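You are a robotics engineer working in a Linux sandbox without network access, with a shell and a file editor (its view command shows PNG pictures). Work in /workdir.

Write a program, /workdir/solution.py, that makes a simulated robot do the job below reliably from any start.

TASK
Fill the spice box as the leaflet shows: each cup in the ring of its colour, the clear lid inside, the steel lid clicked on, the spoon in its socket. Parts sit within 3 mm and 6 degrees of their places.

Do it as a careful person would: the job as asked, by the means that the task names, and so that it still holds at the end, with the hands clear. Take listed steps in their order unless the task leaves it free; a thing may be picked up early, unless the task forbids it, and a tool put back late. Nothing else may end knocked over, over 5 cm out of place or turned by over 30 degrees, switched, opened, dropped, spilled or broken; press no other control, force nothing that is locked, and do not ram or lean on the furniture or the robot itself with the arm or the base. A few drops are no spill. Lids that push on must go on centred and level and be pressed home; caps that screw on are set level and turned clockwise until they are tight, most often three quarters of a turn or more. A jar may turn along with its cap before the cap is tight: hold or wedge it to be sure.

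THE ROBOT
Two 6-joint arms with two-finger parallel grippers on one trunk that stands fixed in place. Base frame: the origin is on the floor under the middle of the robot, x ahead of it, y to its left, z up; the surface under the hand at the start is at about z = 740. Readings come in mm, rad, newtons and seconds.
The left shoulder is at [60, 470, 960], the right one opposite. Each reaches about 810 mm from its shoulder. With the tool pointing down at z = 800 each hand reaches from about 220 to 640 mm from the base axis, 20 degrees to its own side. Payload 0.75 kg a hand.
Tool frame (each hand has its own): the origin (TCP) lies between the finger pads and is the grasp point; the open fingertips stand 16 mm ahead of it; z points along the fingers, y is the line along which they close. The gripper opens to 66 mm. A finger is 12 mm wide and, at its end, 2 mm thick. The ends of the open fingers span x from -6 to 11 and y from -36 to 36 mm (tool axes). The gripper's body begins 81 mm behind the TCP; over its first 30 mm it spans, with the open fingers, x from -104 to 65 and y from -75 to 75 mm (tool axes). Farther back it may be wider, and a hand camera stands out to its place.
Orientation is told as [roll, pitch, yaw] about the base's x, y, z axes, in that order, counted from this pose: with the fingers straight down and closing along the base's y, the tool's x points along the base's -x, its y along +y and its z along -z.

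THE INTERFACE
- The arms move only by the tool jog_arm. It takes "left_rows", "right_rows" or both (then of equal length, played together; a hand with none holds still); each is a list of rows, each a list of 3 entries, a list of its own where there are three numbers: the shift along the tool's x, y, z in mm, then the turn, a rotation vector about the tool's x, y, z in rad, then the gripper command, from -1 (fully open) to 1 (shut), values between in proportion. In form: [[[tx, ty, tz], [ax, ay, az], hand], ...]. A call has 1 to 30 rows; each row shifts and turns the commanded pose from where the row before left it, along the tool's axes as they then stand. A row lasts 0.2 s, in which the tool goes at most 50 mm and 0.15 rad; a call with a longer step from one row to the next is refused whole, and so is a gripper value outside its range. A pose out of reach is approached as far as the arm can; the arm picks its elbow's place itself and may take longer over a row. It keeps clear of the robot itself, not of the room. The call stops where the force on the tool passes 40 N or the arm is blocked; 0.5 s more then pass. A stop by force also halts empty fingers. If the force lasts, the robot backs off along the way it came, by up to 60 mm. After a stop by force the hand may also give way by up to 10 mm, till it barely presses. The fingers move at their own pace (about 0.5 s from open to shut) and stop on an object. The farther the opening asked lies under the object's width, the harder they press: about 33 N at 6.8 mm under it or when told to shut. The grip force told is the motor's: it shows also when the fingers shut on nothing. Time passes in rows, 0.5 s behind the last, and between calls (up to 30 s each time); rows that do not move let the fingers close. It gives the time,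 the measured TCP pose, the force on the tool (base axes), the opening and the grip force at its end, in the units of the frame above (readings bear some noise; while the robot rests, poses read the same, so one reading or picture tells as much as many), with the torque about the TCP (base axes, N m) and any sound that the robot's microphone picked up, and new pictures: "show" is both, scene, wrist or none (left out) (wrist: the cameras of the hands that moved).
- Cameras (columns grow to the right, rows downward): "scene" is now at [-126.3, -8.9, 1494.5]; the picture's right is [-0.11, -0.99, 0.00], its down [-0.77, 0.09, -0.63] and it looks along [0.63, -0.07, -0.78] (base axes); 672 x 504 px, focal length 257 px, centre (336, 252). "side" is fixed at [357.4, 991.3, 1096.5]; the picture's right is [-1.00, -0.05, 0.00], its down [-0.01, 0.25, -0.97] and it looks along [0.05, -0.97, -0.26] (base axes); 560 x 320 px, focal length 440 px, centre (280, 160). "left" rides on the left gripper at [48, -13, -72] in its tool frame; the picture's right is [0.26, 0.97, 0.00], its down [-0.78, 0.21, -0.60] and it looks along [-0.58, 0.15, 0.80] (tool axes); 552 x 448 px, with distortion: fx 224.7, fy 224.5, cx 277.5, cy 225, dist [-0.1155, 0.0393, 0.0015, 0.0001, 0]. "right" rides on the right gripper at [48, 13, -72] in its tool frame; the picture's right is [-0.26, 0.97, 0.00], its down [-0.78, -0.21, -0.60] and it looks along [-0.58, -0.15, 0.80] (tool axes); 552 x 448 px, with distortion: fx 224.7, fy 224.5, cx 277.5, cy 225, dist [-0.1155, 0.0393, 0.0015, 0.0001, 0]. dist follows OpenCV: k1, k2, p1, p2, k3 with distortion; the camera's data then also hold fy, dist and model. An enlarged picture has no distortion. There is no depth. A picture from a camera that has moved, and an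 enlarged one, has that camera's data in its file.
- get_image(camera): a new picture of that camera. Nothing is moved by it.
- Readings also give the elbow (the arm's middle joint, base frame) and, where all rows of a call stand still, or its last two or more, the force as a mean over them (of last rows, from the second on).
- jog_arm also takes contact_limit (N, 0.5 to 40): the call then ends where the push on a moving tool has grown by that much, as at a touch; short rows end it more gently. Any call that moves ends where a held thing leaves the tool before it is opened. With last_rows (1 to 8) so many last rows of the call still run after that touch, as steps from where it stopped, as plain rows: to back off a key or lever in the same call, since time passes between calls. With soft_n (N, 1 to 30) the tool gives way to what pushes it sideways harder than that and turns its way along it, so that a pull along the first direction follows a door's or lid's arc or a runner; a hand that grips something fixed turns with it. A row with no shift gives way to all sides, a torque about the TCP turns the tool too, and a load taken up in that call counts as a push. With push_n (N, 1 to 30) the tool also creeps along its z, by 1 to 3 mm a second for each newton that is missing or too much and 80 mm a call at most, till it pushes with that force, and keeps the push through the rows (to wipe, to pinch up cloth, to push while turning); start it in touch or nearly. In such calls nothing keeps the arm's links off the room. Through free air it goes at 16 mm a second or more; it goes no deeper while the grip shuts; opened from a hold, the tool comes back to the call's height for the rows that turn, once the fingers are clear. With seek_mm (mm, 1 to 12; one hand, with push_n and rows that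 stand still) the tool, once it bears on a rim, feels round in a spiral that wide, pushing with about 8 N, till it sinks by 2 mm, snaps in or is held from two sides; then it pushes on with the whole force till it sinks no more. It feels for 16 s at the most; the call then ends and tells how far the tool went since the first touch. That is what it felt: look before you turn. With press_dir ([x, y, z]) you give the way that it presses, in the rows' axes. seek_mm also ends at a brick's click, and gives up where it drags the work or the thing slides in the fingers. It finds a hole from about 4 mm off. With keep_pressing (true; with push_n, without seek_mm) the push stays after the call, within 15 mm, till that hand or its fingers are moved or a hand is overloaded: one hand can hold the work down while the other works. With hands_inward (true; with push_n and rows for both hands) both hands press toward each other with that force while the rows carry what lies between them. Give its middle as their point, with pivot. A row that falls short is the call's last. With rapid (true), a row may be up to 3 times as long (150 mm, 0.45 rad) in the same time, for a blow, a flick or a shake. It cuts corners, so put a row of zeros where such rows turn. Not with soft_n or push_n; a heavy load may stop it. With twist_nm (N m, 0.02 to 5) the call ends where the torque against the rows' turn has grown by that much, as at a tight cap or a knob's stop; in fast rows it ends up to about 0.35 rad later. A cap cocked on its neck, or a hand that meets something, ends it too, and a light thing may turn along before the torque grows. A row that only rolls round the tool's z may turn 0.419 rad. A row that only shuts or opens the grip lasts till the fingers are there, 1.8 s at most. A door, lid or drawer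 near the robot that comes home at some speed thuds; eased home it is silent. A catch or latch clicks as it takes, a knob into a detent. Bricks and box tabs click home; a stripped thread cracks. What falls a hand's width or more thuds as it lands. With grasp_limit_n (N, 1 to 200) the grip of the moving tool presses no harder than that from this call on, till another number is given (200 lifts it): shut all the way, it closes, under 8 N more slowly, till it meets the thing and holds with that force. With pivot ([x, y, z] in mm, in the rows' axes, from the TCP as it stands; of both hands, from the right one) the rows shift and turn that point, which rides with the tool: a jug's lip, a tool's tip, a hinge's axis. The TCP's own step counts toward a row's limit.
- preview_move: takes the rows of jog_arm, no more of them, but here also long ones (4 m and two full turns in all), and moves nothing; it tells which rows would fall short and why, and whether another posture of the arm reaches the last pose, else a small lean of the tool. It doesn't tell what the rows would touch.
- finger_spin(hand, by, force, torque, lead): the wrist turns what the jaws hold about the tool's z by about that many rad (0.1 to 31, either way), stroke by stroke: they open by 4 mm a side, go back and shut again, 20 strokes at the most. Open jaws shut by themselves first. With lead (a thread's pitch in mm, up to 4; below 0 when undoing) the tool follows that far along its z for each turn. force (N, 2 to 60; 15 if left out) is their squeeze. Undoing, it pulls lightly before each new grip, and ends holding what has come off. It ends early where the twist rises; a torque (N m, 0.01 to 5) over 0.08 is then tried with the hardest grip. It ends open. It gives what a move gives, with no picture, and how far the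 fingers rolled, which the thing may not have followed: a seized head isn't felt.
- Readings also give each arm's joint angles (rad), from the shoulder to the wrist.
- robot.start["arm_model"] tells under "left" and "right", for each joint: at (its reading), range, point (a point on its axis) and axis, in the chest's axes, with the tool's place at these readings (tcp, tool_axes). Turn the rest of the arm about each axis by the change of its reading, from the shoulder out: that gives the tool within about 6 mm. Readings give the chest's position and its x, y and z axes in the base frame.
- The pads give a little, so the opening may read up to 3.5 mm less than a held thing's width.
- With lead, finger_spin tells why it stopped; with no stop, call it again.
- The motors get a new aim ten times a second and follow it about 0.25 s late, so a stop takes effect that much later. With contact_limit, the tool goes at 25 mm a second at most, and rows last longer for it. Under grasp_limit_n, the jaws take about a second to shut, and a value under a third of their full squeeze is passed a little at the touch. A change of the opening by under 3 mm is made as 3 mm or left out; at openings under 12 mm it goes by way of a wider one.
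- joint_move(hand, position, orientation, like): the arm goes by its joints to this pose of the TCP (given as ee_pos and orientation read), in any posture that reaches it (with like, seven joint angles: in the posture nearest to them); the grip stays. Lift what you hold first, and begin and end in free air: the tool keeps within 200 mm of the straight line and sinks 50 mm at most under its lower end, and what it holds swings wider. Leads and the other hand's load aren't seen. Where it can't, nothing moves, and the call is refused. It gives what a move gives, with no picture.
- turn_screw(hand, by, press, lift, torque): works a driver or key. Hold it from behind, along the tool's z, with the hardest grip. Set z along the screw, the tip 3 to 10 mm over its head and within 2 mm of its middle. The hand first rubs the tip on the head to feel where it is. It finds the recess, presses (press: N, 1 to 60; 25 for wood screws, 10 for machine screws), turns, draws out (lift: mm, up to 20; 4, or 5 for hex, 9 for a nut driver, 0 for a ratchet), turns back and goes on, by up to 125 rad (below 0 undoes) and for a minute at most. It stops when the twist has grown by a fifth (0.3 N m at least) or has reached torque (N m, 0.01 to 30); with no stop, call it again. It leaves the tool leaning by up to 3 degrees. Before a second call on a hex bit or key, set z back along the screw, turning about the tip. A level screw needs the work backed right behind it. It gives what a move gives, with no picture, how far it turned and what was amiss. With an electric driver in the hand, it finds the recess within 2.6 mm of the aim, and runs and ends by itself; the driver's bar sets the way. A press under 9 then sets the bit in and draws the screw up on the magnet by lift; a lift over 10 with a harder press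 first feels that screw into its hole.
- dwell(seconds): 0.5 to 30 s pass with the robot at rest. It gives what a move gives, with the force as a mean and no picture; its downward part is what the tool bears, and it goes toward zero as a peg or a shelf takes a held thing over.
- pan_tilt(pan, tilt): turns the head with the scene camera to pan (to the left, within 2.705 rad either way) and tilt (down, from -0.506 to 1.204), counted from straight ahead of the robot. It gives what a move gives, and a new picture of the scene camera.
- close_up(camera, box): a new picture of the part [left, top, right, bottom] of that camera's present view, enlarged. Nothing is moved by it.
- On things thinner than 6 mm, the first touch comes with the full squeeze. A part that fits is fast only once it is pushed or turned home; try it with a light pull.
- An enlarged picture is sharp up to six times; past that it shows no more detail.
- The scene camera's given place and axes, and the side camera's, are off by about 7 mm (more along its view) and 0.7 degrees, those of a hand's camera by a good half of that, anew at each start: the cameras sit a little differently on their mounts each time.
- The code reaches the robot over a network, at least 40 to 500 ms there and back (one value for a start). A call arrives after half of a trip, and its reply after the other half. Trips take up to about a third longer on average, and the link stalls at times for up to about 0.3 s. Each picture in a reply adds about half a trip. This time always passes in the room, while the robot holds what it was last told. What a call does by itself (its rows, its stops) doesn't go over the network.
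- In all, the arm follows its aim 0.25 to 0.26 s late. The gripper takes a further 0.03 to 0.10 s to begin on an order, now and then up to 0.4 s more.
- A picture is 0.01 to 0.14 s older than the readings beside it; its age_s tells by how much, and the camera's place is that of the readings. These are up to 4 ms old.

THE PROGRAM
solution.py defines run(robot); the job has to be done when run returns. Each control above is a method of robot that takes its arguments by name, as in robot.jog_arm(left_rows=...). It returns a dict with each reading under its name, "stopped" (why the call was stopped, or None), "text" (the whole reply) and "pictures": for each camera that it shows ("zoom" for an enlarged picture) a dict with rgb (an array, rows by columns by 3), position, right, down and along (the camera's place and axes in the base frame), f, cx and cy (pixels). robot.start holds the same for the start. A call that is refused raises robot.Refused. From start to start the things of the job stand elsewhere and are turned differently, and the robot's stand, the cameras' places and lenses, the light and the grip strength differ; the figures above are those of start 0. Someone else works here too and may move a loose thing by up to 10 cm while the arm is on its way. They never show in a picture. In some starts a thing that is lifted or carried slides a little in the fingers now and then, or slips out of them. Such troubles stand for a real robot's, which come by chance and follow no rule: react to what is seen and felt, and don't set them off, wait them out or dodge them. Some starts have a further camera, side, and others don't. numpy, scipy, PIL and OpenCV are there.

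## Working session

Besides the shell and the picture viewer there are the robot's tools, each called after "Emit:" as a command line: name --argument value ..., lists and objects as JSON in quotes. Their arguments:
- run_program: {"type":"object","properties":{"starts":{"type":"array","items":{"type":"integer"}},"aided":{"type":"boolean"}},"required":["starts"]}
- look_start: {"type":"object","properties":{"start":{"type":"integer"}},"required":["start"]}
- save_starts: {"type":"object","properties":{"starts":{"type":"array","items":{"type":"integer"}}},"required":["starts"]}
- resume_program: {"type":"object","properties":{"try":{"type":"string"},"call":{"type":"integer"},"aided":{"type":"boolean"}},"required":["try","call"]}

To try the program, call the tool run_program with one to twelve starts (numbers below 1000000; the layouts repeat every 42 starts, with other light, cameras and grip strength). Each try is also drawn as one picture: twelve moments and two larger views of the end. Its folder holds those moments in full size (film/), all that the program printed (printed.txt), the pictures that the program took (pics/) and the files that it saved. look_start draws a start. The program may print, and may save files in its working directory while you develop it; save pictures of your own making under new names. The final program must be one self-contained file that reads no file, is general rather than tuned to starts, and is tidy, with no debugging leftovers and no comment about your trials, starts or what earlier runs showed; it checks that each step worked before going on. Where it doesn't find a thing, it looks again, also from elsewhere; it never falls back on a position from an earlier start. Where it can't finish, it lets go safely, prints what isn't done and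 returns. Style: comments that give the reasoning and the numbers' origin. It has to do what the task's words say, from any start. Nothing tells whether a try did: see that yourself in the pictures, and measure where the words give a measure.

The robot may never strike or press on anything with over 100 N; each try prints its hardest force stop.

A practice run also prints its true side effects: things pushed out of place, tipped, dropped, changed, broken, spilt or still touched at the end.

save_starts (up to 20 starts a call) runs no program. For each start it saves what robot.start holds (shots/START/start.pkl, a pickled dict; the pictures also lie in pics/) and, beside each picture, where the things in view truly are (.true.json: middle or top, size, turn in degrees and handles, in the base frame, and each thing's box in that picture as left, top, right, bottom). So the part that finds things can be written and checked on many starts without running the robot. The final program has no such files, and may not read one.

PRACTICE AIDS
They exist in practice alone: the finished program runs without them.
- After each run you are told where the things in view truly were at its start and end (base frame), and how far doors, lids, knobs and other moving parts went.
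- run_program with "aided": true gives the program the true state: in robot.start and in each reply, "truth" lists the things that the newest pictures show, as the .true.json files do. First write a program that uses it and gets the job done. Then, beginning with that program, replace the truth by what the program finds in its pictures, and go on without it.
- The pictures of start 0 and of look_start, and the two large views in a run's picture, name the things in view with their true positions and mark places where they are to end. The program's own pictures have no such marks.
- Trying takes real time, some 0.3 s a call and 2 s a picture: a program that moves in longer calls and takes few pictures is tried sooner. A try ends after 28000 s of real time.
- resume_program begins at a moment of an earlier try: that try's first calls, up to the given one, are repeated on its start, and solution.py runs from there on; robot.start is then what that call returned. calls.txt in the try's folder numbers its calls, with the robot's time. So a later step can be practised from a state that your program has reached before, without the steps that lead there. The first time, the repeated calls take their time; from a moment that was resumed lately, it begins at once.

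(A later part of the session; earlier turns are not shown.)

```bash
cd /workdir/dev; cat src/00* 2>/dev/null; cat src/10_geom.py src/20_shape.py
```

```text
import copy
from collections import namedtuple

import cv2
import numpy as np
from scipy.spatial import ConvexHull
from scipy.spatial.transform import Rotation

# Lengths are in mm and angles in rad. A pose is a 4 x 4 matrix; a small change of a pose is six
# numbers in the pose's own axes, a shift and then a rotation vector.
DEG = np.pi / 180
UP = np.array([0.0, 0.0, 1.0])
RNG = np.random.default_rng(0)
inv, norm = np.linalg.inv, np.linalg.norm


class Trouble(Exception):
    """A step did not work out; the text says what was seen or felt."""


# ---------------------------------------------------------------------------------- geometry

def rot_x(a):
    return np.array([[1, 0, 0], [0, np.cos(a), -np.sin(a)], [0, np.sin(a), np.cos(a)]])


def rot_y(a):
    return np.array([[np.cos(a), 0, np.sin(a)], [0, 1, 0], [-np.sin(a), 0, np.cos(a)]])


def rot_z(a):
    return np.array([[np.cos(a), -np.sin(a), 0], [np.sin(a), np.cos(a), 0], [0, 0, 1]])


def turn(vector):
    return Rotation.from_rotvec(vector).as_matrix()


def turn_of(R):
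    return cv2.Rodrigues(np.ascontiguousarray(R[:3, :3]))[0].ravel()


def pose(p=(0, 0, 0), R=None):
    T = np.eye(4)
    T[:3, 3] = p
    if R is not None:
        T[:3, :3] = R
    return T


def nudged(T, d):
    return T @ pose(d[:3], turn(d[3:]))


def between(A, B):
    """The change that nudges A into B."""
    D = inv(A) @ B
    return np.r_[D[:3, 3], turn_of(D)]


def shifted(T, v):
    return pose(T[:3, 3] + v, T[:3, :3])


def apply(T, points):
    return np.asarray(points, float) @ T[:3, :3].T + T[:3, 3]


def unit(v):
    return v / (norm(v, axis=-1, keepdims=True) + 1e-12)


def heading(a):
    return np.stack([np.cos(a), np.sin(a), np.zeros_like(a)], -1)


def wrap(a):
    return (a + np.pi) % (2 * np.pi) - np.pi


def yaw_of(T):
    return np.arctan2(T[1, 0] - T[0, 1], T[0, 0] + T[1, 1])


def tilt_of(T):
    return np.arccos(np.clip(T[2, 2], -1, 1))


def upright(p, yaw=0.0):
    return pose(p, rot_z(yaw))


# -------------------------------------------------------------------------------- kinematics

# From the arm model in robot.start, which is the same for both arms: waist, shoulder, elbow,
# forearm roll, wrist pitch, hand roll. The upper arm is cranked by 60 mm over its 300 mm.
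SHOULDER = {"left": np.array([60.0, 470.0, 960.0]), "right": np.array([60.0, -470.0, 960.0])}
UPPER_ARM, FOREARM, HAND, CRANK = np.hypot(300, 60), 300.0, 199.7, np.arctan2(60, 300)
FLANGE = np.array([[0, 0, 1.0], [0, 1, 0], [-1, 0, 0]])
DOWN = np.diag([-1.0, 1.0, -1.0])
STRETCH = 594.0      # farthest use of the 606 mm from shoulder to wrist; the elbow needs some bend
# N m for each radian that a joint lies off its command, from the force readings while pressing.
STIFFNESS = np.array([43, 265, 227, 78, 37, 10.4])
DRIFT = 0.0005       # change of a joint's offset over a move of 300 mm


def forward(side, q):
    a, b = q[1] + CRANK, q[1] + q[2] - np.pi / 2
    wrist = rot_z(q[0]) @ [UPPER_ARM * np.sin(a) + FOREARM * np.cos(b), 0,
                           UPPER_ARM * np.cos(a) - FOREARM * np.sin(b)]
    R = rot_z(q[0]) @ rot_y(b) @ rot_x(q[3]) @ rot_y(q[4]) @ rot_x(q[5]) @ FLANGE
    return pose(SHOULDER[side] + wrist + HAND * R[:, 2], R)


def wrist_of(side, T):
    return T[:3, 3] - HAND * T[:3, 2] - SHOULDER[side]


def joints(side, T):
    """Joint angles with the elbow up; a pose out of reach gives the stretched arm."""
    w = wrist_of(side, T)
    r, d = np.hypot(w[0], w[1]), min(norm(w), UPPER_ARM + FOREARM - 0.01)
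    waist = np.arctan2(w[1], w[0])
    a = np.arctan2(r, w[2]) - np.arccos((UPPER_ARM ** 2 + d * d - FOREARM ** 2) / (2 * UPPER_ARM * d))
    b = np.arctan2(UPPER_ARM * np.cos(a) - w[2], r - UPPER_ARM * np.sin(a))
    M = (rot_z(waist) @ rot_y(b)).T @ T[:3, :3] @ FLANGE.T
    return np.array([waist, a - CRANK, b + np.pi / 2 - a + CRANK, np.arctan2(M[1, 0], -M[2, 0]),
                     np.arccos(np.clip(M[0, 0], -1, 1)), np.arctan2(M[0, 1], M[0, 2])])


def tool_axes(yaw, lean=0.0):
    """Fingers down, turned by yaw; a positive lean swings their tips away from the camera."""
    return rot_z(yaw) @ rot_y(-lean) @ DOWN


def read_pose(reply, side):
    R = Rotation.from_euler("xyz", reply[side + "_orientation"]).as_matrix() @ DOWN
    return pose(reply[side + "_ee_pos"], R)


# ------------------------------------------------------------------------------------ shapes

class Shape:
    """What a thing shows to a camera, in its own axes (z up, origin under its middle).

    rims (x, y, z, r) and lines (from, to) are edges. walls (x, y, r, z0, z1) are tubes, which give
    an outline and hide what is behind them, as do plates (x, y, z, r) and blocks (corner points).
    tints (points, colour) are patches of known colour. `faint` is for a thing that can be seen through.
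    """

    def __init__(self, rims=(), lines=(), walls=(), plates=(), blocks=(), tints=(), faint=False):
        self.faint = faint
        self.rims, self.lines, self.walls, self.plates = list(rims), list(lines), list(walls), list(plates)
        self.blocks = [ConvexHull(b).equations for b in blocks]
        self.spots = np.array([p for points, _ in tints for p in points], float)
        self.colours = np.array([colour for points, colour in tints for _ in points])

    def edges(self, eye, step):
        """Points about `step` apart on the edges as seen from `eye`, and the edges' directions."""
        points, along, lines = [], [], list(self.lines)
        for x, y, z, r in self.rims:
            a = np.linspace(0, 2 * np.pi, int(np.clip(2 * np.pi * r / step, 12, 240)), endpoint=False)
            points.append([x, y, z] + r * heading(a))
            along.append(heading(a + np.pi / 2))
        for x, y, r, z0, z1 in self.walls:
            away = np.hypot(eye[0] - x, eye[1] - y)
            for hand in (-1, 1) if away > 1.15 * r else ():
                foot = [x, y, 0] + r * heading(np.arctan2(eye[1] - y, eye[0] - x) + hand * np.arccos(r / away))
                lines.append((foot + z0 * UP, foot + z1 * UP))
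        for a, b in np.array(lines, float):
            n = int(np.clip(norm(b - a) / step, 2, 80))
            points.append(a + (np.arange(n)[:, None] + 0.5) / n * (b - a))
            along.append(np.tile(unit(b - a), (n, 1)))
        return np.vstack(points), np.vstack(along)

    def hides(self, points, eye):
        """Which points are out of the eye's sight behind this shape."""
        ray, hidden = unit(eye - points), np.zeros(len(points), bool)
        for x, y, r, z0, z1 in self.walls:
            # The tube is taken 0.2 mm slimmer so that it does not hide its own outline.
            rel, a = points[:, :2] - [x, y], (ray[:, :2] ** 2).sum(1) + 1e-12
            b = (rel * ray[:, :2]).sum(1) / a
            root = b * b - ((rel ** 2).sum(1) - (r - 0.2) ** 2) / a
            for hand in (-1, 1):
                s = hand * np.sqrt(np.abs(root)) - b
                z = points[:, 2] + s * ray[:, 2]
                hidden |= (root > 0) & (s > 1.5) & (z > z0) & (z < z1)
        for x, y, z, r in self.plates:
            s = (z - points[:, 2]) / (ray[:, 2] + 1e-12)
            hidden |= (s > 0.3) & (norm(points[:, :2] + s[:, None] * ray[:, :2] - [x, y], axis=1) < r)
        for faces in self.blocks:
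            closing = ray @ faces[:, :3].T + 1e-12
            s = -(points @ faces[:, :3].T + faces[:, 3]) / closing
            enter = np.where(closing < 0, s, 0.5).max(1, initial=0.5)
            leave = np.where(closing > 0, s, np.inf).min(1)
            hidden |= enter < np.minimum(leave, norm(eye - points, axis=1))
        return hidden


def brick(xs, ys, zs):
    return [(x, y, z) for x in xs for y in ys for z in zs]


def loop(corners):
    return list(zip(corners, corners[1:] + corners[:1]))


def around(centre, r, n=6):
    return np.asarray(centre, float) + r * heading(np.arange(n) * 2 * np.pi / n)
```

```bash
cd /workdir/dev; cat src/25_things.py src/30_fit.py
```

```text
# The sizes below were measured by fitting these very shapes to enlarged pictures from several sides.
# A colour is the logarithm of red, green and blue over those of the table top in the same picture
# of the head camera, which takes out brightness and colour cast.
TABLE = 740.0          # height of the table top, as given
BOARD_TOP = 9.0        # the two boards on which the parts are laid out
BOARD_HALF = np.array([165.0, 155.0])

# The box: its x axis points at the blue key, and the spoon's socket stands off its -y side.
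BOX_OUT, BOX_IN, BOX_TOP, BOX_FLOOR = 87.0, 84.9, 56.0, 4.4
SOCKET_Y, SOCKET_TOP = -106.4, 40.6
BOX = Shape(
    rims=[(0, 0, BOX_TOP, BOX_OUT), (0, 0, BOX_TOP, BOX_IN), (0, 0, BOX_FLOOR, BOX_IN), (0, 0, 0, BOX_OUT),
          (0, SOCKET_Y, SOCKET_TOP, 6.45), (0, SOCKET_Y, SOCKET_TOP, 4.3), (0, SOCKET_Y, 5.8, 6.45)],
    lines=loop([(78, -5, BOX_FLOOR), (78, -5, 39.8), (78, 0, 48.5), (78, 5, 39.8), (78, 5, BOX_FLOOR)]),
    walls=[(0, 0, BOX_OUT, 0, BOX_TOP), (0, SOCKET_Y, 6.45, 5.8, SOCKET_TOP)],
    plates=[(0, 0, BOX_FLOOR - 0.1, BOX_OUT)],
    tints=[([(78, 0, z) for z in (28, 33, 38)], (-1.89, -1.56, -0.94))])

# The holder: its x axis points at the notch. The rings are listed in the leaflet's order of filling.
HOLDER_TOP, RING_PITCH = 20.0, 56.0
RINGS = {"salt": np.zeros(3)}
RINGS.update((name, RING_PITCH * heading(a * DEG)) for name, a in (
    ("fennel", 30), ("mustard", -30), ("chilli", 90), ("turmeric", -90), ("rock salt", -150), ("cumin", 150)))
RING_COLOURS = {"salt": (0.17, 0.20, 0.27), "fennel": (-0.36, -0.19, -0.53), "mustard": (-1.08, -1.07, -0.98),
                "chilli": (-0.22, -0.84, -0.81), "turmeric": (0.05, -0.13, -0.66),
                "rock salt": (0.07, -0.12, -0.01), "cumin": (-0.59, -0.75, -0.81)}
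HOLDER = Shape(
    rims=[(0, 0, HOLDER_TOP, 83)] + [(x, y, HOLDER_TOP, r) for x, y, _ in RINGS.values() for r in (21.6, 26)],
    plates=[(0, 0, HOLDER_TOP - 0.1, 83)],
    tints=[(around(RINGS[name] + HOLDER_TOP * UP, 23.8), colour) for name, colour in RING_COLOURS.items()])

# A cup: rim, surface of the spice, and the upper edge of the chamfer round its foot.
CUP_RADIUS, CUP_TOP, SPICE_TOP = 21.0, 43.0, 34.3
SPICE_COLOURS = {"salt": (0.03, 0.06, 0.12), "fennel": (-0.55, -0.36, -0.84), "mustard": (-1.03, -1.08, -1.01),
                 "chilli": (-0.07, -0.99, -1.06), "turmeric": (0.02, -0.25, -1.34),
                 "rock salt": (-0.01, -0.28, -0.18), "cumin": (-0.63, -0.85, -1.0)}


def cup_shape(colour):
    return Shape(rims=[(0, 0, CUP_TOP, 20.3), (0, 0, SPICE_TOP, 19.5), (0, 0, 3.8, CUP_RADIUS)],
                 walls=[(0, 0, CUP_RADIUS, 3.8, CUP_TOP - 1)],
                 plates=[(0, 0, SPICE_TOP - 0.1, CUP_RADIUS), (0, 0, 3.8, CUP_RADIUS - 0.5)],
                 tints=[(around(SPICE_TOP * UP, r), colour) for r in (6, 13)])


# Of the clear lid only the knob hides anything. The steel lid is a drum on a wider skirt.
CLEAR_LID = Shape(rims=[(0, 0, 1.6, 83), (0, 0, 6.5, 10), (0, 0, 18.7, 10), (0, 0, 21, 8)],
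                  walls=[(0, 0, 10, 6.5, 18.7)], plates=[(0, 0, 18.7, 10)],
                  tints=[(around(21 * UP, 4), (0.24, 0.26, 0.31))], faint=True)
STEEL_LID = Shape(
    rims=[(0, 0, 3, 91), (0, 0, 11.2, 91), (0, 0, 11.2, 81), (0, 0, 26.5, 81),
          (0, 0, 33, 12.8), (0, 0, 47.1, 12.8), (0, 0, 49, 10.9)],
    walls=[(0, 0, 91, 3, 11.2), (0, 0, 81, 11.2, 26.5), (0, 0, 12.8, 33, 47.1)],
    plates=[(0, 0, 11.1, 91), (0, 0, 26.5, 81), (0, 0, 47.1, 12.8)],
    tints=[(around(49 * UP, 6), (-1.28, -1.29, -1.25))])

# The spoon stands on the tip of its handle, with the hollow of its bowl toward -x, in a wooden block.
SPOON = Shape(
    lines=loop([(-2.7, 12 * np.cos(a), 71 + 12 * np.sin(a)) for a in np.arange(14) * 2 * np.pi / 14]),
    rims=[(0, 0, 1.5, 2.6)], walls=[(0, 0, 3, 2, 58)])
BLOCK = Shape(lines=loop([(-15, -15, 22), (15, -15, 22), (15, 15, 22), (-15, 15, 22)])
              + loop([(-15, -15, 0), (15, -15, 0), (15, 15, 0), (-15, 15, 0)])
              + [((x, y, 0), (x, y, 22)) for x in (-15, 15) for y in (-15, 15)],
              rims=[(0, 0, 22, 4)], blocks=[brick((-14.8, 14.8), (-14.8, 14.8), (0, 21.9))],
              tints=[(brick((-10, 10), (-10, 10), (22,)), (-0.49, -0.75, -0.9))])
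BOARD = Shape(lines=loop([(x * BOARD_HALF[0], y * BOARD_HALF[1], BOARD_TOP)
                          for x, y in ((-1, -1), (1, -1), (1, 1), (-1, 1))]),
              tints=[(brick((-152, -50, 50, 152), (-142, -50, 50, 142), (BOARD_TOP,)), (-0.92, -0.68, -0.46))])


def finger_section(opening, z, hand, margin=0.0):
    """Corners of a finger's cross-section at tool height z: it widens from a 9 x 2 mm tip at z = 16."""
    d = 17 - z
    front, back = 7.4 + 0.205 * d + margin, -1.7 - 0.351 * d - margin
    inner, outer = opening / 2 - 0.15 + 0.095 * d - margin, opening / 2 + 1.64 + 0.428 * d + margin
    return [(x, hand * y, z + margin) for x, y in ((front, inner), (front, outer), (back, outer), (back, inner))]


def fingers(opening):
    """The fingers' outline as a hand's camera sees it, and what they and their knuckles hide."""
    lines, blocks = [], []
    for hand in (-1, 1):
        tip, root = finger_section(opening, 16.1, hand), finger_section(opening, -14, hand)
        lines += [(tip[1], root[1]), (tip[0], tip[3]), (tip[3], root[3])]
        blocks.append(finger_section(opening, 16.1, hand, 1.0) + finger_section(opening, -45, hand, 1.0))
        blocks.append(brick((-26, 32), (hand * (opening / 2 + 3), hand * (opening / 2 + 32)), (-82, -36)))
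    return Shape(lines=lines), Shape(blocks=blocks)


# ---------------------------------------------------------------- fitting a shape to a picture

# A fitted pose in the camera's axes; the information and the pull (information times offset) that the
# picture alone gives about it; and the share of the shape's edge points that lie on edges of the picture.
Sighting = namedtuple("Sighting", "pose info pull share")


class View:
    """A picture with its lens. Camera axes: x right, y down, z along the view."""

    def __init__(self, picture):
        u, _, vt = np.linalg.svd(np.array([picture["right"], picture["down"], picture["along"]]).T)
        self.told = pose(picture["position"], u @ vt)
        self.focal = np.array([picture["f"], picture.get("fy", picture["f"])])
        self.centre = np.array([picture["cx"], picture["cy"]]) - 0.5
        self.lens = picture.get("dist")
        self.rgb = picture["rgb"].astype(np.float32) / 255
        self.size = np.array(self.rgb.shape[1::-1])
        # The square root evens out the grain and lets edges in the shade count as much as lit ones.
        self.image = cv2.GaussianBlur(np.sqrt(self.rgb + 0.01), (0, 0), 0.7)
        self.field, self.grain = edge_field(self.image)

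    def softened(self):
        """The picture with most of its grain blurred away, so that faint edges stand out."""
        soft = copy.copy(self)
        soft.image, soft.grain = cv2.GaussianBlur(self.image, (0, 0), 1.1), 0.35 * self.grain
        return soft

    def pixels(self, X):
        """Where points, given in the camera's axes, lie in the picture."""
        x, y = (np.clip(X[..., k] / np.maximum(X[..., 2], 1), -3, 3) for k in (0, 1))
        if self.lens is not None:
            k1, k2, p1, p2, k3 = self.lens
            r = x * x + y * y
            g = 1 + r * (k1 + r * (k2 + r * k3))
            x, y = x * g + 2 * p1 * x * y + p2 * (r + 2 * x * x), y * g + p1 * (r + 2 * y * y) + 2 * p2 * x * y
        return np.stack([x, y], -1) * self.focal + self.centre

    def inside(self, uv, margin=3):
        return ((uv > margin) & (uv < self.size - 1 - margin)).all(-1)

    def linearised(self, C, points, along):
        """For a thing at C: its edge points' pixels, their normals, and pixels per change of C."""
        X = apply(C, points)
        uv = self.pixels(X)
        tangent = unit(self.pixels(X + 0.05 * along @ C[:3, :3].T) - uv)
        normal = tangent[:, ::-1] * [1, -1]
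        slope = np.stack([((self.pixels(X + 0.01 * C[:3, k]) - uv) * normal).sum(1) for k in range(3)], 1) / 0.01
        return uv, normal, np.c_[slope, np.cross(points, slope)]

    def peaks(self, uv, normal, reach):
        """The four strongest edges across each point: their offsets in pixels and weights (0 to 1)."""
        t = np.arange(-reach - 1, reach + 1.01, 0.5)
        across = uv[:, None] + t[:, None] * normal[:, None]
        tangent = normal[:, None, ::-1] * [1, -1]
        profile = np.mean([sample(self.image, across + k * tangent) for k in (-1.5, 0, 1.5)], 0)
        g = norm(profile[:, 2:] - profile[:, :-2], axis=2)
        a, b, c = g[:, :-2], g[:, 1:-1], g[:, 2:]
        where = t[2:-2] + 0.25 * (a - c) / np.minimum(a - 2 * b + c, -1e-9)
        strength = np.where((b >= a) & (b > c), b, 0)
        best = np.argsort(-strength, 1)[:, :4]
        strength = np.take_along_axis(strength, best, 1)
        return np.take_along_axis(where, best, 1), strength ** 2 / (strength ** 2 + self.grain ** 2)


def sample(image, uv):
    return cv2.remap(image, uv.astype(np.float32), None, cv2.INTER_LINEAR, borderMode=cv2.BORDER_REPLICATE)


def edge_field(image):
    """Edge directions as double-angle vectors, so that polarity drops out and speckle averages away.

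    Their length saturates at edges well above the grain, which is returned too.
    """
    gx, gy = (cv2.Sobel(image, cv2.CV_32F, k, 1 - k, scale=1 / 8) for k in (1, 0))
    xx, xy, yy = (gx * gx).sum(2), (gx * gy).sum(2), (gy * gy).sum(2)
    grain = max(0.009, 2.0 * float(np.sqrt(np.median(xx + yy))))
    return np.dstack([xx - yy, 2 * xy]) / (xx + yy + 4 * grain ** 2)[..., None], grain


def doubled(normal):
    return np.stack([normal[:, 0] ** 2 - normal[:, 1] ** 2, 2 * normal[:, 0] * normal[:, 1]], 1)


def draws(cov, n):
    w, v = np.linalg.eigh(cov)
    return RNG.normal(size=(n, 6)) @ (v * np.sqrt(np.maximum(w, 0))).T


def search(view, C, prior, points, along):
    """Bring a rough pose within a few pixels: try many, on less and less blurred edges."""
    keep = RNG.permutation(len(points))[:160]
    points, along = points[keep], along[keep]
    _, normal, J = view.linearised(C, points, along)
    stiff, soft = J.T @ J / len(J), inv(prior)
    spread = np.sqrt(np.trace(stiff @ prior))
    if spread < 2.5:
        return C
    tried = draws(prior * 1.7, 2500)
    for blur in [b for b in (9, 9, 5, 5, 2.5, 2.5, 1.3) if b < max(0.6 * spread, 2.6)]:
        moved = points @ turn(tried[:, 3:]).transpose(0, 2, 1) + tried[:, None, :3]
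        uv = view.pixels(apply(C, moved))
        match = (sample(cv2.GaussianBlur(view.field, (0, 0), blur), uv) * doubled(normal)).sum(2)
        score = (match * view.inside(uv)).mean(1)
        score = score / max(score.max(), 1e-9) - 0.008 * ((tried @ soft) * tried).sum(1)
        best = tried[np.argsort(-score)[:50]]
        tried = np.r_[best, np.repeat(best, 20, 0) + draws(inv(3 * soft + 8 * stiff / blur ** 2), 1000)]
    return nudged(C, best[0])


def refine(view, expected, prior, C, points, along, reach):
    """Lock the edges on. Rims lie close beside each other, so this starts from many poses."""
    uv, normal, J = view.linearised(C, points, along)
    where, weight = view.peaks(uv, normal, reach)
    # An edge is on the shape within 0.7 px, or 0.35 mm from close by, where the shapes' faults show.
    close = max(0.7, 0.35 * np.median(view.focal[0] / apply(C, points)[:, 2]))
    # Neighbouring points share their errors, so a picture counts as 40 points at the most.
    worth = min(1, 40 / len(J)) / (0.43 * close) ** 2
    soft, back = inv(prior), between(C, expected)
    d = np.r_[np.zeros((1, 6)), draws(inv(soft + 30 * J.T @ J / len(J) / reach ** 2), 80)]
    for width in np.r_[np.linspace(max(0.35 * reach, close), close, 5), close, close, close]:
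        like = weight * np.exp(-0.5 * ((d @ J.T)[..., None] - where) ** 2 / width ** 2)
        pick = like.argmax(2)
        like, aim = like.max(2), where[np.arange(len(J)), pick]
        info = worth * (like[:, None] * J.T) @ J
        pull = worth * (like * aim) @ J
        d = np.linalg.solve(info + soft, (pull + soft @ back)[..., None])[..., 0]
    best = np.argmax(worth * close ** 2 * like.sum(1) - 0.5 * (((d - back) @ soft) * (d - back)).sum(1))
    return Sighting(nudged(C, d[best]), info[best], pull[best] - info[best] @ d[best], like[best].mean())


def fit(view, expected, prior, visible):
    """Find a thing that is expected at a pose in the camera's axes, with covariance `prior`.

    visible(C) gives its edge points in sight. Returns a Sighting, or None if too little is in sight.
    """
    C = expected
    for reach in (None, 6, 3):
        points, along = visible(C)
        if len(points) < 20:
            return None
        if reach is None:
            C = search(view, C, prior, points, along)
        else:
            seen = refine(view, expected, prior, C, points, along, reach)
            C = seen.pose
    return seen
```

```bash
cd /workdir/dev; cat src/40_world.py src/50_survey.py
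```

```text
# ------------------------------------------------------------- what is believed about the scene

class Belief:
    """One Kalman filter over named blocks, each a pose or a vector of six numbers."""

    def __init__(self):
        self.value, self.rows, self.cov = {}, {}, np.zeros((0, 0))

    def put(self, name, value, spread):
        """Start a block afresh; spread is its covariance or its six standard deviations."""
        if name not in self.rows:
            self.rows[name] = np.arange(6) + len(self.cov)
            self.cov = np.pad(self.cov, (0, 6))
        self.value[name] = value
        self.cov[self.rows[name]] = self.cov[:, self.rows[name]] = 0
        self.loosen(name, spread)

    def loosen(self, name, spread):
        self.cov[np.ix_(self.rows[name], self.rows[name])] += spread if np.ndim(spread) == 2 else np.diag(spread) ** 2

    def changed(self, change, names):
        value = dict(self.value)
        for name in names:
            d = change[self.rows[name]]
            value[name] = nudged(value[name], d) if value[name].ndim == 2 else value[name] + d
        return value

    def slope(self, model, names, change):
        """The pose that `model` gives after a change of the state, and its derivative by the state."""
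        value = self.changed(change, names)
        T, H = model(value), np.zeros((6, len(self.cov)))
        for name in names:
            for row in self.rows[name]:
                step = change.copy()
                step[row] += 1e-4
                H[:, row] = between(T, model({**value, name: self.changed(step, [name])[name]})) / 1e-4
        return T, H

    def predict(self, model, names):
        T, H = self.slope(model, names, np.zeros(len(self.cov)))
        return T, H @ self.cov @ H.T

    def update(self, model, names, seen, info, pull):
        """Take in a sighting. It is linearised twice because the first errors are several degrees."""
        change = np.zeros(len(self.cov))
        for _ in range(2):
            T, H = self.slope(model, names, change)
            gain = self.cov @ H.T @ inv(np.eye(6) + info @ H @ self.cov @ H.T)
            change = gain @ (pull - info @ (between(seen, T) - H @ change))
        self.value = self.changed(change, self.rows)
        self.cov = self.cov - gain @ info @ H @ self.cov
        self.cov = (self.cov + self.cov.T) / 2


class Thing:
    """A thing of the job. Its pose is kept relative to its parent: a hand, another thing or nothing.

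    solids (x, y, r, height) are what a hand has to keep clear of. `sure` is the share of its edge
    points that has to lie on edges of a picture for it to count as seen there. It stands level on a
    board if its middle is `base` or more inside the board's edge. `turns` says that its yaw matters.
    """

    def __init__(self, name, shape, solids, sure, base, turns=False):
        self.name, self.shape, self.solids, self.sure, self.base = name, shape, solids, sure, base
        self.turns, self.parent, self.known = turns, None, False
        self.radius, self.height = (solids[0][2], max(s[3] for s in solids)) if solids else (0, 0)
        self.middle = self.height / 2 * UP

    def spread(self, across, height, tilt, yaw, T=np.eye(4)):
        """A covariance for its pose T, from standard deviations; a round thing's yaw is left out."""
        cov = np.diag([across, across, height, tilt, tilt, yaw if self.turns else 1e-3]) ** 2
        cov[:3, :3] = T[:3, :3].T @ cov[:3, :3] @ T[:3, :3]
        return cov


class World:
    """The things, the errors of arms and cameras, and the looking that keeps them up to date.

    The readings come from the motors, and the true hand lies up to 6 degrees from them. Six joint
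    offsets an arm and the camera's place on the hand explain that to within a millimetre, so they
    are estimated along with the things from every picture.
    """

    def __init__(self, robot):
        self.robot, self.belief, self.arms = robot, Belief(), {}
        self.belief.put("scene", pose(), [7, 7, 10, 0.7 * DEG, 0.7 * DEG, 0.7 * DEG])
        self.box = Thing("box", BOX, [(0, 0, BOX_OUT, BOX_TOP), (0, SOCKET_Y, 7, SOCKET_TOP)], 0.45, 25, True)
        self.holder = Thing("holder", HOLDER, [(0, 0, 83, HOLDER_TOP)], 0.45, 80, True)
        self.cups = [Thing(name, cup_shape(SPICE_COLOURS[name]), [(0, 0, CUP_RADIUS, CUP_TOP)], 0.42, 12)
                     for name in RINGS]
        self.clear_lid = Thing("clear lid", CLEAR_LID, [(0, 0, 83, 3), (0, 0, 10, 21)], 0.45, 25)
        self.steel_lid = Thing("steel lid", STEEL_LID, [(0, 0, 91, 11), (0, 0, 81, 29), (0, 0, 13, 49)], 0.45, 25)
        self.spoon = Thing("spoon", SPOON, [(0, 0, 12, 83)], 0.45, 0, True)
        self.block = Thing("spoon block", BLOCK, [(0, 0, 20, 22)], 0.5, 0, True)
        self.boards = [Thing(side + " board", BOARD, [], 0.35, 0, True) for side in ("right", "left")]
        self.things = [*self.boards, self.box, self.holder, self.steel_lid, self.clear_lid, self.block,
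                       *self.cups, self.spoon]
        self.table_edge, self.heard = None, ""

    # Poses, as functions of the filter's values.

    def chain(self, thing):
        """A thing and all that it rides on."""
        return [] if thing is None else [thing] + self.chain(thing.parent)

    def at(self, thing, value=None):
        value = value or self.belief.value
        if isinstance(thing, Arm):
            return forward(thing.name, thing.q + value[thing.name])
        return value[thing.name] if thing.parent is None else self.at(thing.parent, value) @ value[thing.name]

    def camera(self, view, value=None):
        value = value or self.belief.value
        if view.arm is None:
            return view.told @ value["scene"] @ value["shake"]
        return self.at(view.arm, value) @ value[view.arm.mount] @ value["shake"]

    def settle(self, thing, T, spread, parent=None):
        """From now on the thing is at T relative to `parent`."""
        thing.parent, thing.known = parent, True
        self.belief.put(thing.name, T, spread)

    def lose(self, thing):
        """The thing is not where it was believed to be; that place is kept as a hint."""
        self.settle(thing, self.at(thing), np.ones(6))
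        thing.known = False

    def others(self, *but):
        return [t for t in self.things if t not in but and all(link.known for link in self.chain(t))]

    def riders(self, thing):
        """The shapes of what rides on a thing, with their poses in its axes."""
        return [(t.shape, inv(self.at(thing)) @ self.at(t)) for t in self.things if thing in self.chain(t)[1:]]

    def inside_boards(self, points):
        """How far points lie inside the edge of a board, seen from above; negative beside the boards."""
        depths = [(BOARD_HALF - np.abs(apply(inv(self.at(b)), points)[..., :2])).min(-1)
                  for b in self.boards if b.known]
        return np.max(depths, 0) if depths else -np.inf

    def back_edge(self):
        """The x at which the boards end. Some 60 mm behind it stands the leaflet."""
        return max([self.at(b)[0, 3] + BOARD_HALF[0] for b in self.boards if b.known], default=700)

    def rest(self, thing, p):
        """What a thing with its middle over p rests on: its height, and the doubt in that and in the tilt."""
        if thing in self.boards:
            return TABLE, 0.5, 0.002
        for other in self.others(thing, self.spoon, *self.boards):
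            overlap = thing.radius + other.radius - norm(p[:2] - self.at(other)[:2, 3])
            if thing is not self.box and other.parent is None and overlap > 9:
                return self.at(other)[2, 3] + 0.45 * other.height, 0.3 * other.height, 0.2
        depth = self.inside_boards(p)
        if depth > thing.base or depth < -thing.radius - 3:
            return TABLE + BOARD_TOP * (depth > 0), 0.5, 0.002
        # Across a board's edge a cup leans by 20 degrees, a wide part by 5.
        return TABLE + BOARD_TOP * (0.9 if depth > 20 else 0.5), 5, 0.2 if thing.radius < 30 else 0.07

    # Pictures.

    def picture(self, arm=None, box=None):
        """A picture from a hand or from the head, enlarged if a box is given."""
        name = arm.name if arm else "scene"
        if box is None:
            view = View(self.robot.get_image(camera=name)["pictures"][name])
        else:
            view = View(self.robot.close_up(camera=name, box=[int(v) for v in box])["pictures"]["zoom"])
        view.arm = arm
        if arm:
            arm.q = joints(arm.name, view.told @ inv(arm.told_mount))
        # What no calibration explains (lens, rounding, the picture's age) is new in every picture.
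        self.belief.put("shake", pose(), [0.15, 0.15, 0.3, 0.0007, 0.0007, 0.0007])
        return view

    def enlarged(self, wide, p, times):
        """A new picture of the part of a camera's whole view that lies round the point p."""
        half = wide.size / times / 2
        middle = np.clip(wide.pixels(apply(inv(self.camera(wide)), p)), half, wide.size - half)
        return self.picture(wide.arm, np.r_[middle - half, middle + half])

    def in_sight(self, view, thing, T, points, eye):
        """Which points of a thing at T no other thing and no finger hides from the eye."""
        points, free = apply(T, points), np.ones(len(points), bool)
        screens = [(t.shape, self.at(t)) for t in self.others() if thing not in self.chain(t)]
        screens += [(shape, T @ place) for shape, place in self.riders(thing)]
        if view.arm:
            screens.append((fingers(view.arm.opening)[1], self.at(view.arm)))
        for shape, place in screens:
            free &= ~shape.hides(apply(inv(place), points), apply(inv(place), eye))
        return free

    def visible(self, view, thing, C, camera):
        """Edge points, some 4 px apart, of a thing at C in the camera's axes that the picture can show."""
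        eye = inv(C)[:3, 3]
        points, along = thing.shape.edges(eye, 4 * norm(eye) / view.focal[0])
        X = apply(C, points)
        keep = view.inside(view.pixels(X)) & (X[:, 2] > 20) & ~thing.shape.hides(points, eye)
        keep &= self.in_sight(view, thing, camera @ C, points, camera[:3, 3])
        return points[keep], along[keep]

    def model(self, view, thing):
        names = ["shake"] + ([view.arm.name, view.arm.mount] if view.arm else ["scene"])
        names += [link.name for link in self.chain(thing) if link.name not in names]
        return lambda value: inv(self.camera(view, value)) @ self.at(thing, value), names

    def match(self, view, thing, place, expected, prior):
        """Fit a thing to a picture. What hides it is judged with the thing at `place`."""
        return fit(view.softened() if thing.shape.faint else view, expected, prior,
                   lambda C: self.visible(view, thing, C, place @ inv(C)))

    def observe(self, view, thing, slack=None, news_only=False):
        """Look for a thing in a picture and learn from it: True, False, or None if it is out of sight.

        With a slack, the thing may have shifted that much; this is believed if it fits clearly better.
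        `news_only` is for a view that was had before, whose errors must not be counted twice.
        """
        expected, prior = self.belief.predict(*self.model(view, thing))
        seen = self.match(view, thing, self.at(thing), expected, prior)
        if seen is None:
            return None
        moved = slack is not None and self.match(view, thing, self.at(thing), expected, prior + slack)
        if moved and moved.share > max(seen.share + 0.07, thing.sure):
            self.belief.loosen(thing.name, slack)
            self.take_in(view, thing, moved)
            return True
        if seen.share > thing.sure and not news_only:
            self.take_in(view, thing, seen)
        return bool(seen.share > thing.sure)

    def take_in(self, view, thing, seen):
        """Learn from a fit, allowing for edges that lie a quarter pixel or 0.1 mm off the shape's."""
        eye, size = inv(seen.pose)[:3, 3], thing.radius or BOARD_HALF[0]
        fault = np.hypot(0.1, 0.25 * norm(eye) / view.focal[0])
        floor = np.diag([1, 1, 1, size ** -2, size ** -2, size ** -2]) * fault ** 2
        floor[:3, :3] += np.outer(eye, eye) * (fault / size) ** 2      # distance is judged by size
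        keep = inv(np.eye(6) + seen.info @ floor)
        self.belief.update(*self.model(view, thing), seen.pose, keep @ seen.info, keep @ seen.pull)

    def find_fingers(self, arm):
        """The fingers' outline tells where the camera truly sits on the hand."""
        view = self.picture(arm)
        outline = fingers(arm.opening)[0].edges(None, 1.2)

        def model(value):
            return inv(value[arm.mount] @ value["shake"])

        names = [arm.mount, "shake"]
        seen = fit(view, *self.belief.predict(model, names), lambda C: outline)
        if seen.share > 0.6:
            self.belief.update(model, names, seen.pose, seen.info, seen.pull)
        return seen.share > 0.6


# ------------------------------------------------------------------- looking over the table

Find = namedtuple("Find", "merit view seen place spread")


class Survey:
    """One camera's view of the table: known things are checked, missing ones searched for all over."""

    def __init__(self, world, wide):
        self.world, self.wide = world, wide
        # Enlarged three times, a picture from the head covers a whole board and a cup is 35 px wide.
        self.views = [wide] if wide.arm else [world.enlarged(wide, (450, y, TABLE + 20), 3) for y in (-308, 0, 308)]
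        for view in self.views:
            bright = view.rgb.sum(2)
            table = np.median(view.rgb[bright > np.percentile(bright, 55)], 0)
            view.colour = np.log((cv2.GaussianBlur(view.rgb, (0, 0), 0.8) + 0.01) / table)

    def view_of(self, p):
        def off_centre(view):
            return abs(view.pixels(apply(inv(self.world.camera(view)), p))[0] - view.size[0] / 2)

        return min(self.views, key=off_centre)

    def confirm(self, thing):
        """Whether a thing is still about where it was; what is covered is taken to be."""
        world, T = self.world, self.world.at(thing)
        view = self.view_of(T[:3, 3])
        if thing in world.cups and self.tint(view, thing, T) < 0.25:
            return False
        return world.observe(view, thing, thing.spread(4, 1, 0.01, 0.05, T), news_only=True) is not False

    def tint(self, view, thing, T, shifts=None):
        """How well the picture shows a thing's colours (0 to 1), at T or else at T plus each shift."""
        shape, camera = thing.shape, self.world.camera(view)
        shown = ~shape.hides(shape.spots, apply(inv(T), camera[:3, 3]))
        if shifts is None:
            shifts = np.zeros((1, 1, 3))
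            shown &= self.world.in_sight(view, thing, T, shape.spots, camera[:3, 3])
        if shown.sum() < min(4, len(shown)):
            return np.full(len(shifts), 0.4)
        uv = view.pixels(apply(inv(camera), apply(T, shape.spots[shown]) + shifts))
        error = sample(view.colour, uv) - shape.colours[shown]
        # Shade changes the brightness by much more than the hue.
        shade = error.mean(2, keepdims=True)
        return np.exp(-0.5 * ((shade[..., 0] / 0.3) ** 2 + ((error - shade) ** 2).sum(2) / 0.13 ** 2)).mean(1)

    def explain_away(self, view):
        """Blank the edges of the known things, so that they cannot pass for those of another."""
        world, camera, free = self.world, self.world.camera(view), np.ones(view.size[::-1], np.float32)
        for thing in world.others():
            C = inv(camera) @ world.at(thing)
            for u, v in view.pixels(apply(C, world.visible(view, thing, C, camera)[0])):
                cv2.circle(free, (round(u), round(v)), 3, 0, -1)
        view.unexplained = cv2.GaussianBlur(view.field * free[..., None], (0, 0), 1.3)

    def scan(self, thing, T, half=48, step=3, colours=True):
        """The best match of edges and colours within a square round T: its score and pose."""
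        view = self.view_of(T[:3, 3])
        C = inv(self.world.camera(view)) @ T
        eye = inv(C)[:3, 3]
        points, along = thing.shape.edges(eye, 4)
        keep = np.ones(len(points), bool)
        for shape, place in [(thing.shape, pose())] + self.world.riders(thing):
            keep &= ~shape.hides(apply(inv(place), points), apply(inv(place), eye))
        keep = np.flatnonzero(keep)[::1 + keep.sum() // 130]
        normal = view.linearised(C, points[keep], along[keep])[1]
        grid = np.arange(-half, half + 0.1, step)
        shifts = np.stack(np.meshgrid(grid, grid, [0]), -1).reshape(-1, 1, 3)
        uv = view.pixels(apply(C, points[keep]) + shifts @ T[:3, :3] @ C[:3, :3].T)
        score = ((sample(view.unexplained, uv) * doubled(normal)).sum(2) * view.inside(uv)).mean(1)
        if colours:
            score *= 0.15 + self.tint(view, thing, T, shifts)
        return score.max(), shifted(T, shifts[score.argmax(), 0])

    def sweep(self, thing, turns, z, ys=(-600, 601), count=3, **how):
        """The best few matches over the table, for some orientations and a height of the thing's middle."""
        # The search ends at the leaflet, whose drawings would pass for the real parts.
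        far = self.world.back_edge() + 65
        tiles = np.arange(far - 48, (self.world.table_edge or far - 480) - 40, -96)
        found = [self.scan(thing, pose((x, y, z) - R @ thing.middle, R), **how) for R in turns
                 for x in tiles for y in np.arange(*ys, 96)]
        best = []
        for _, T in sorted(found, key=lambda f: -f[0]):
            if len(best) < count and all(norm(apply(T - other, thing.middle)) > 25 for other in best):
                best.append(T)
        return best

    def standing(self, thing):
        """Likely poses of an upright thing. One that can be turned is placed first and turned second."""
        world, z = self.world, TABLE + 6 + thing.height / 2
        if thing in world.boards:
            ys = (-480, -100) if thing is world.boards[0] else (192, 500)
            return self.sweep(thing, [rot_z(a * DEG) for a in range(-15, 16, 3)], TABLE, ys, 1, step=4)
        turns = [rot_z(a * DEG) for a in (range(0, 60, 15) if thing is world.holder else [0])]
        rough = self.sweep(thing, turns, z, colours=thing not in (world.box, world.holder))
        if not thing.turns:
            return rough
        yaws = np.arange(-42, 46, 6) if thing is world.block else np.arange(0, 360, 3)
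        return [max((self.scan(thing, upright(T[:3, 3], a * DEG), 6, 2) for a in yaws), key=lambda f: f[0])[1]
                for T in rough]

    def fallen(self, thing):
        """Likely poses of a thing that lies on its side or leans on something."""
        if thing not in self.world.cups:
            return []
        turns = [rot_z(a * DEG) @ rot_y(tilt * DEG) for tilt, step in ((30, 45), (60, 30), (90, 18))
                 for a in range(0, 360, step)]
        return self.sweep(thing, turns, TABLE + 27, count=5, colours=False)

    def trial(self, thing, T, loose):
        """Fit a thing at about T, moved along the line of sight to where it would rest: a Find or None."""
        world, middle = self.world, apply(T, thing.middle)
        wide = self.view_of(middle)
        view = world.enlarged(self.wide, middle, 2 if self.wide.arm else 6) if loose and thing.radius < 30 else wide
        camera = world.camera(view)
        z, doubt, tilt = world.rest(thing, middle)
        if loose:
            doubt, tilt = max(doubt, 4), 0.2
        z += abs(T[2, 2]) * thing.height / 2 + np.sin(tilt_of(T)) * thing.radius
        ray = middle - camera[:3, 3]
        T = shifted(T, ray * (z - middle[2]) / ray[2])
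        # Until the head camera is calibrated, the table may seem some 10 mm too near or too far.
        error = np.sqrt(world.belief.cov.diagonal()[world.belief.rows["scene"]])
        along = np.r_[T[:3, :3].T @ ray / ray[2] * (doubt + error[2]), 0, 0, 0]
        prior = thing.spread(4, 0.5, tilt + error[3], 0.05, T) + np.outer(along, along)
        seen = world.match(view, thing, T, inv(camera) @ T, prior)
        if seen is None:
            return None
        # Real things have 0.3 to 0.7 of their edges to themselves, and a tint of 0.6 or more.
        own, tint = self.scan(thing, camera @ seen.pose, 0, colours=False)[0], self.tint(wide, thing, camera @ seen.pose)[0]
        if seen.share < thing.sure + 0.1 or own < 0.18 or tint < 0.3:
            return None
        return Find(seen.share * own * (0.5 + tint), view, seen, T, thing.spread(30, doubt, tilt, 0.3, T))

    def hunt(self, things):
        """Search for missing things, first for all of them upright and then in other poses."""
        world = self.world
        for loose, guesses in ((False, self.standing), (True, self.fallen)):
            for thing in [t for t in things if not t.known]:
                for view in self.views:
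                    self.explain_away(view)
                finds = [find for find in (self.trial(thing, T, loose) for T in guesses(thing)) if find]
                if finds:
                    best = max(finds, key=lambda find: find.merit)
                    world.settle(thing, best.place, best.spread)
                    world.take_in(best.view, thing, best.seen)
                if thing is world.box and finds and world.table_edge is None:
                    world.table_edge = self.table_edge(world.at(thing)[1, 3])

    def table_edge(self, y):
        """The x of the table's front edge, where the bright top gives way to the dark below it."""
        view, xs = self.view_of((300, y, TABLE)), np.arange(130.0, 480)
        grid = np.stack(np.meshgrid(xs, y + np.arange(-100, 101, 10), [TABLE]), -1)[:, :, 0]
        uv = view.pixels(apply(inv(self.world.camera(view)), grid))
        lit = np.median(sample(view.colour, uv).mean(2) > -0.45, 0)
        return xs[np.argmax(np.convolve(lit, np.ones(15), "valid") == 15)]
```

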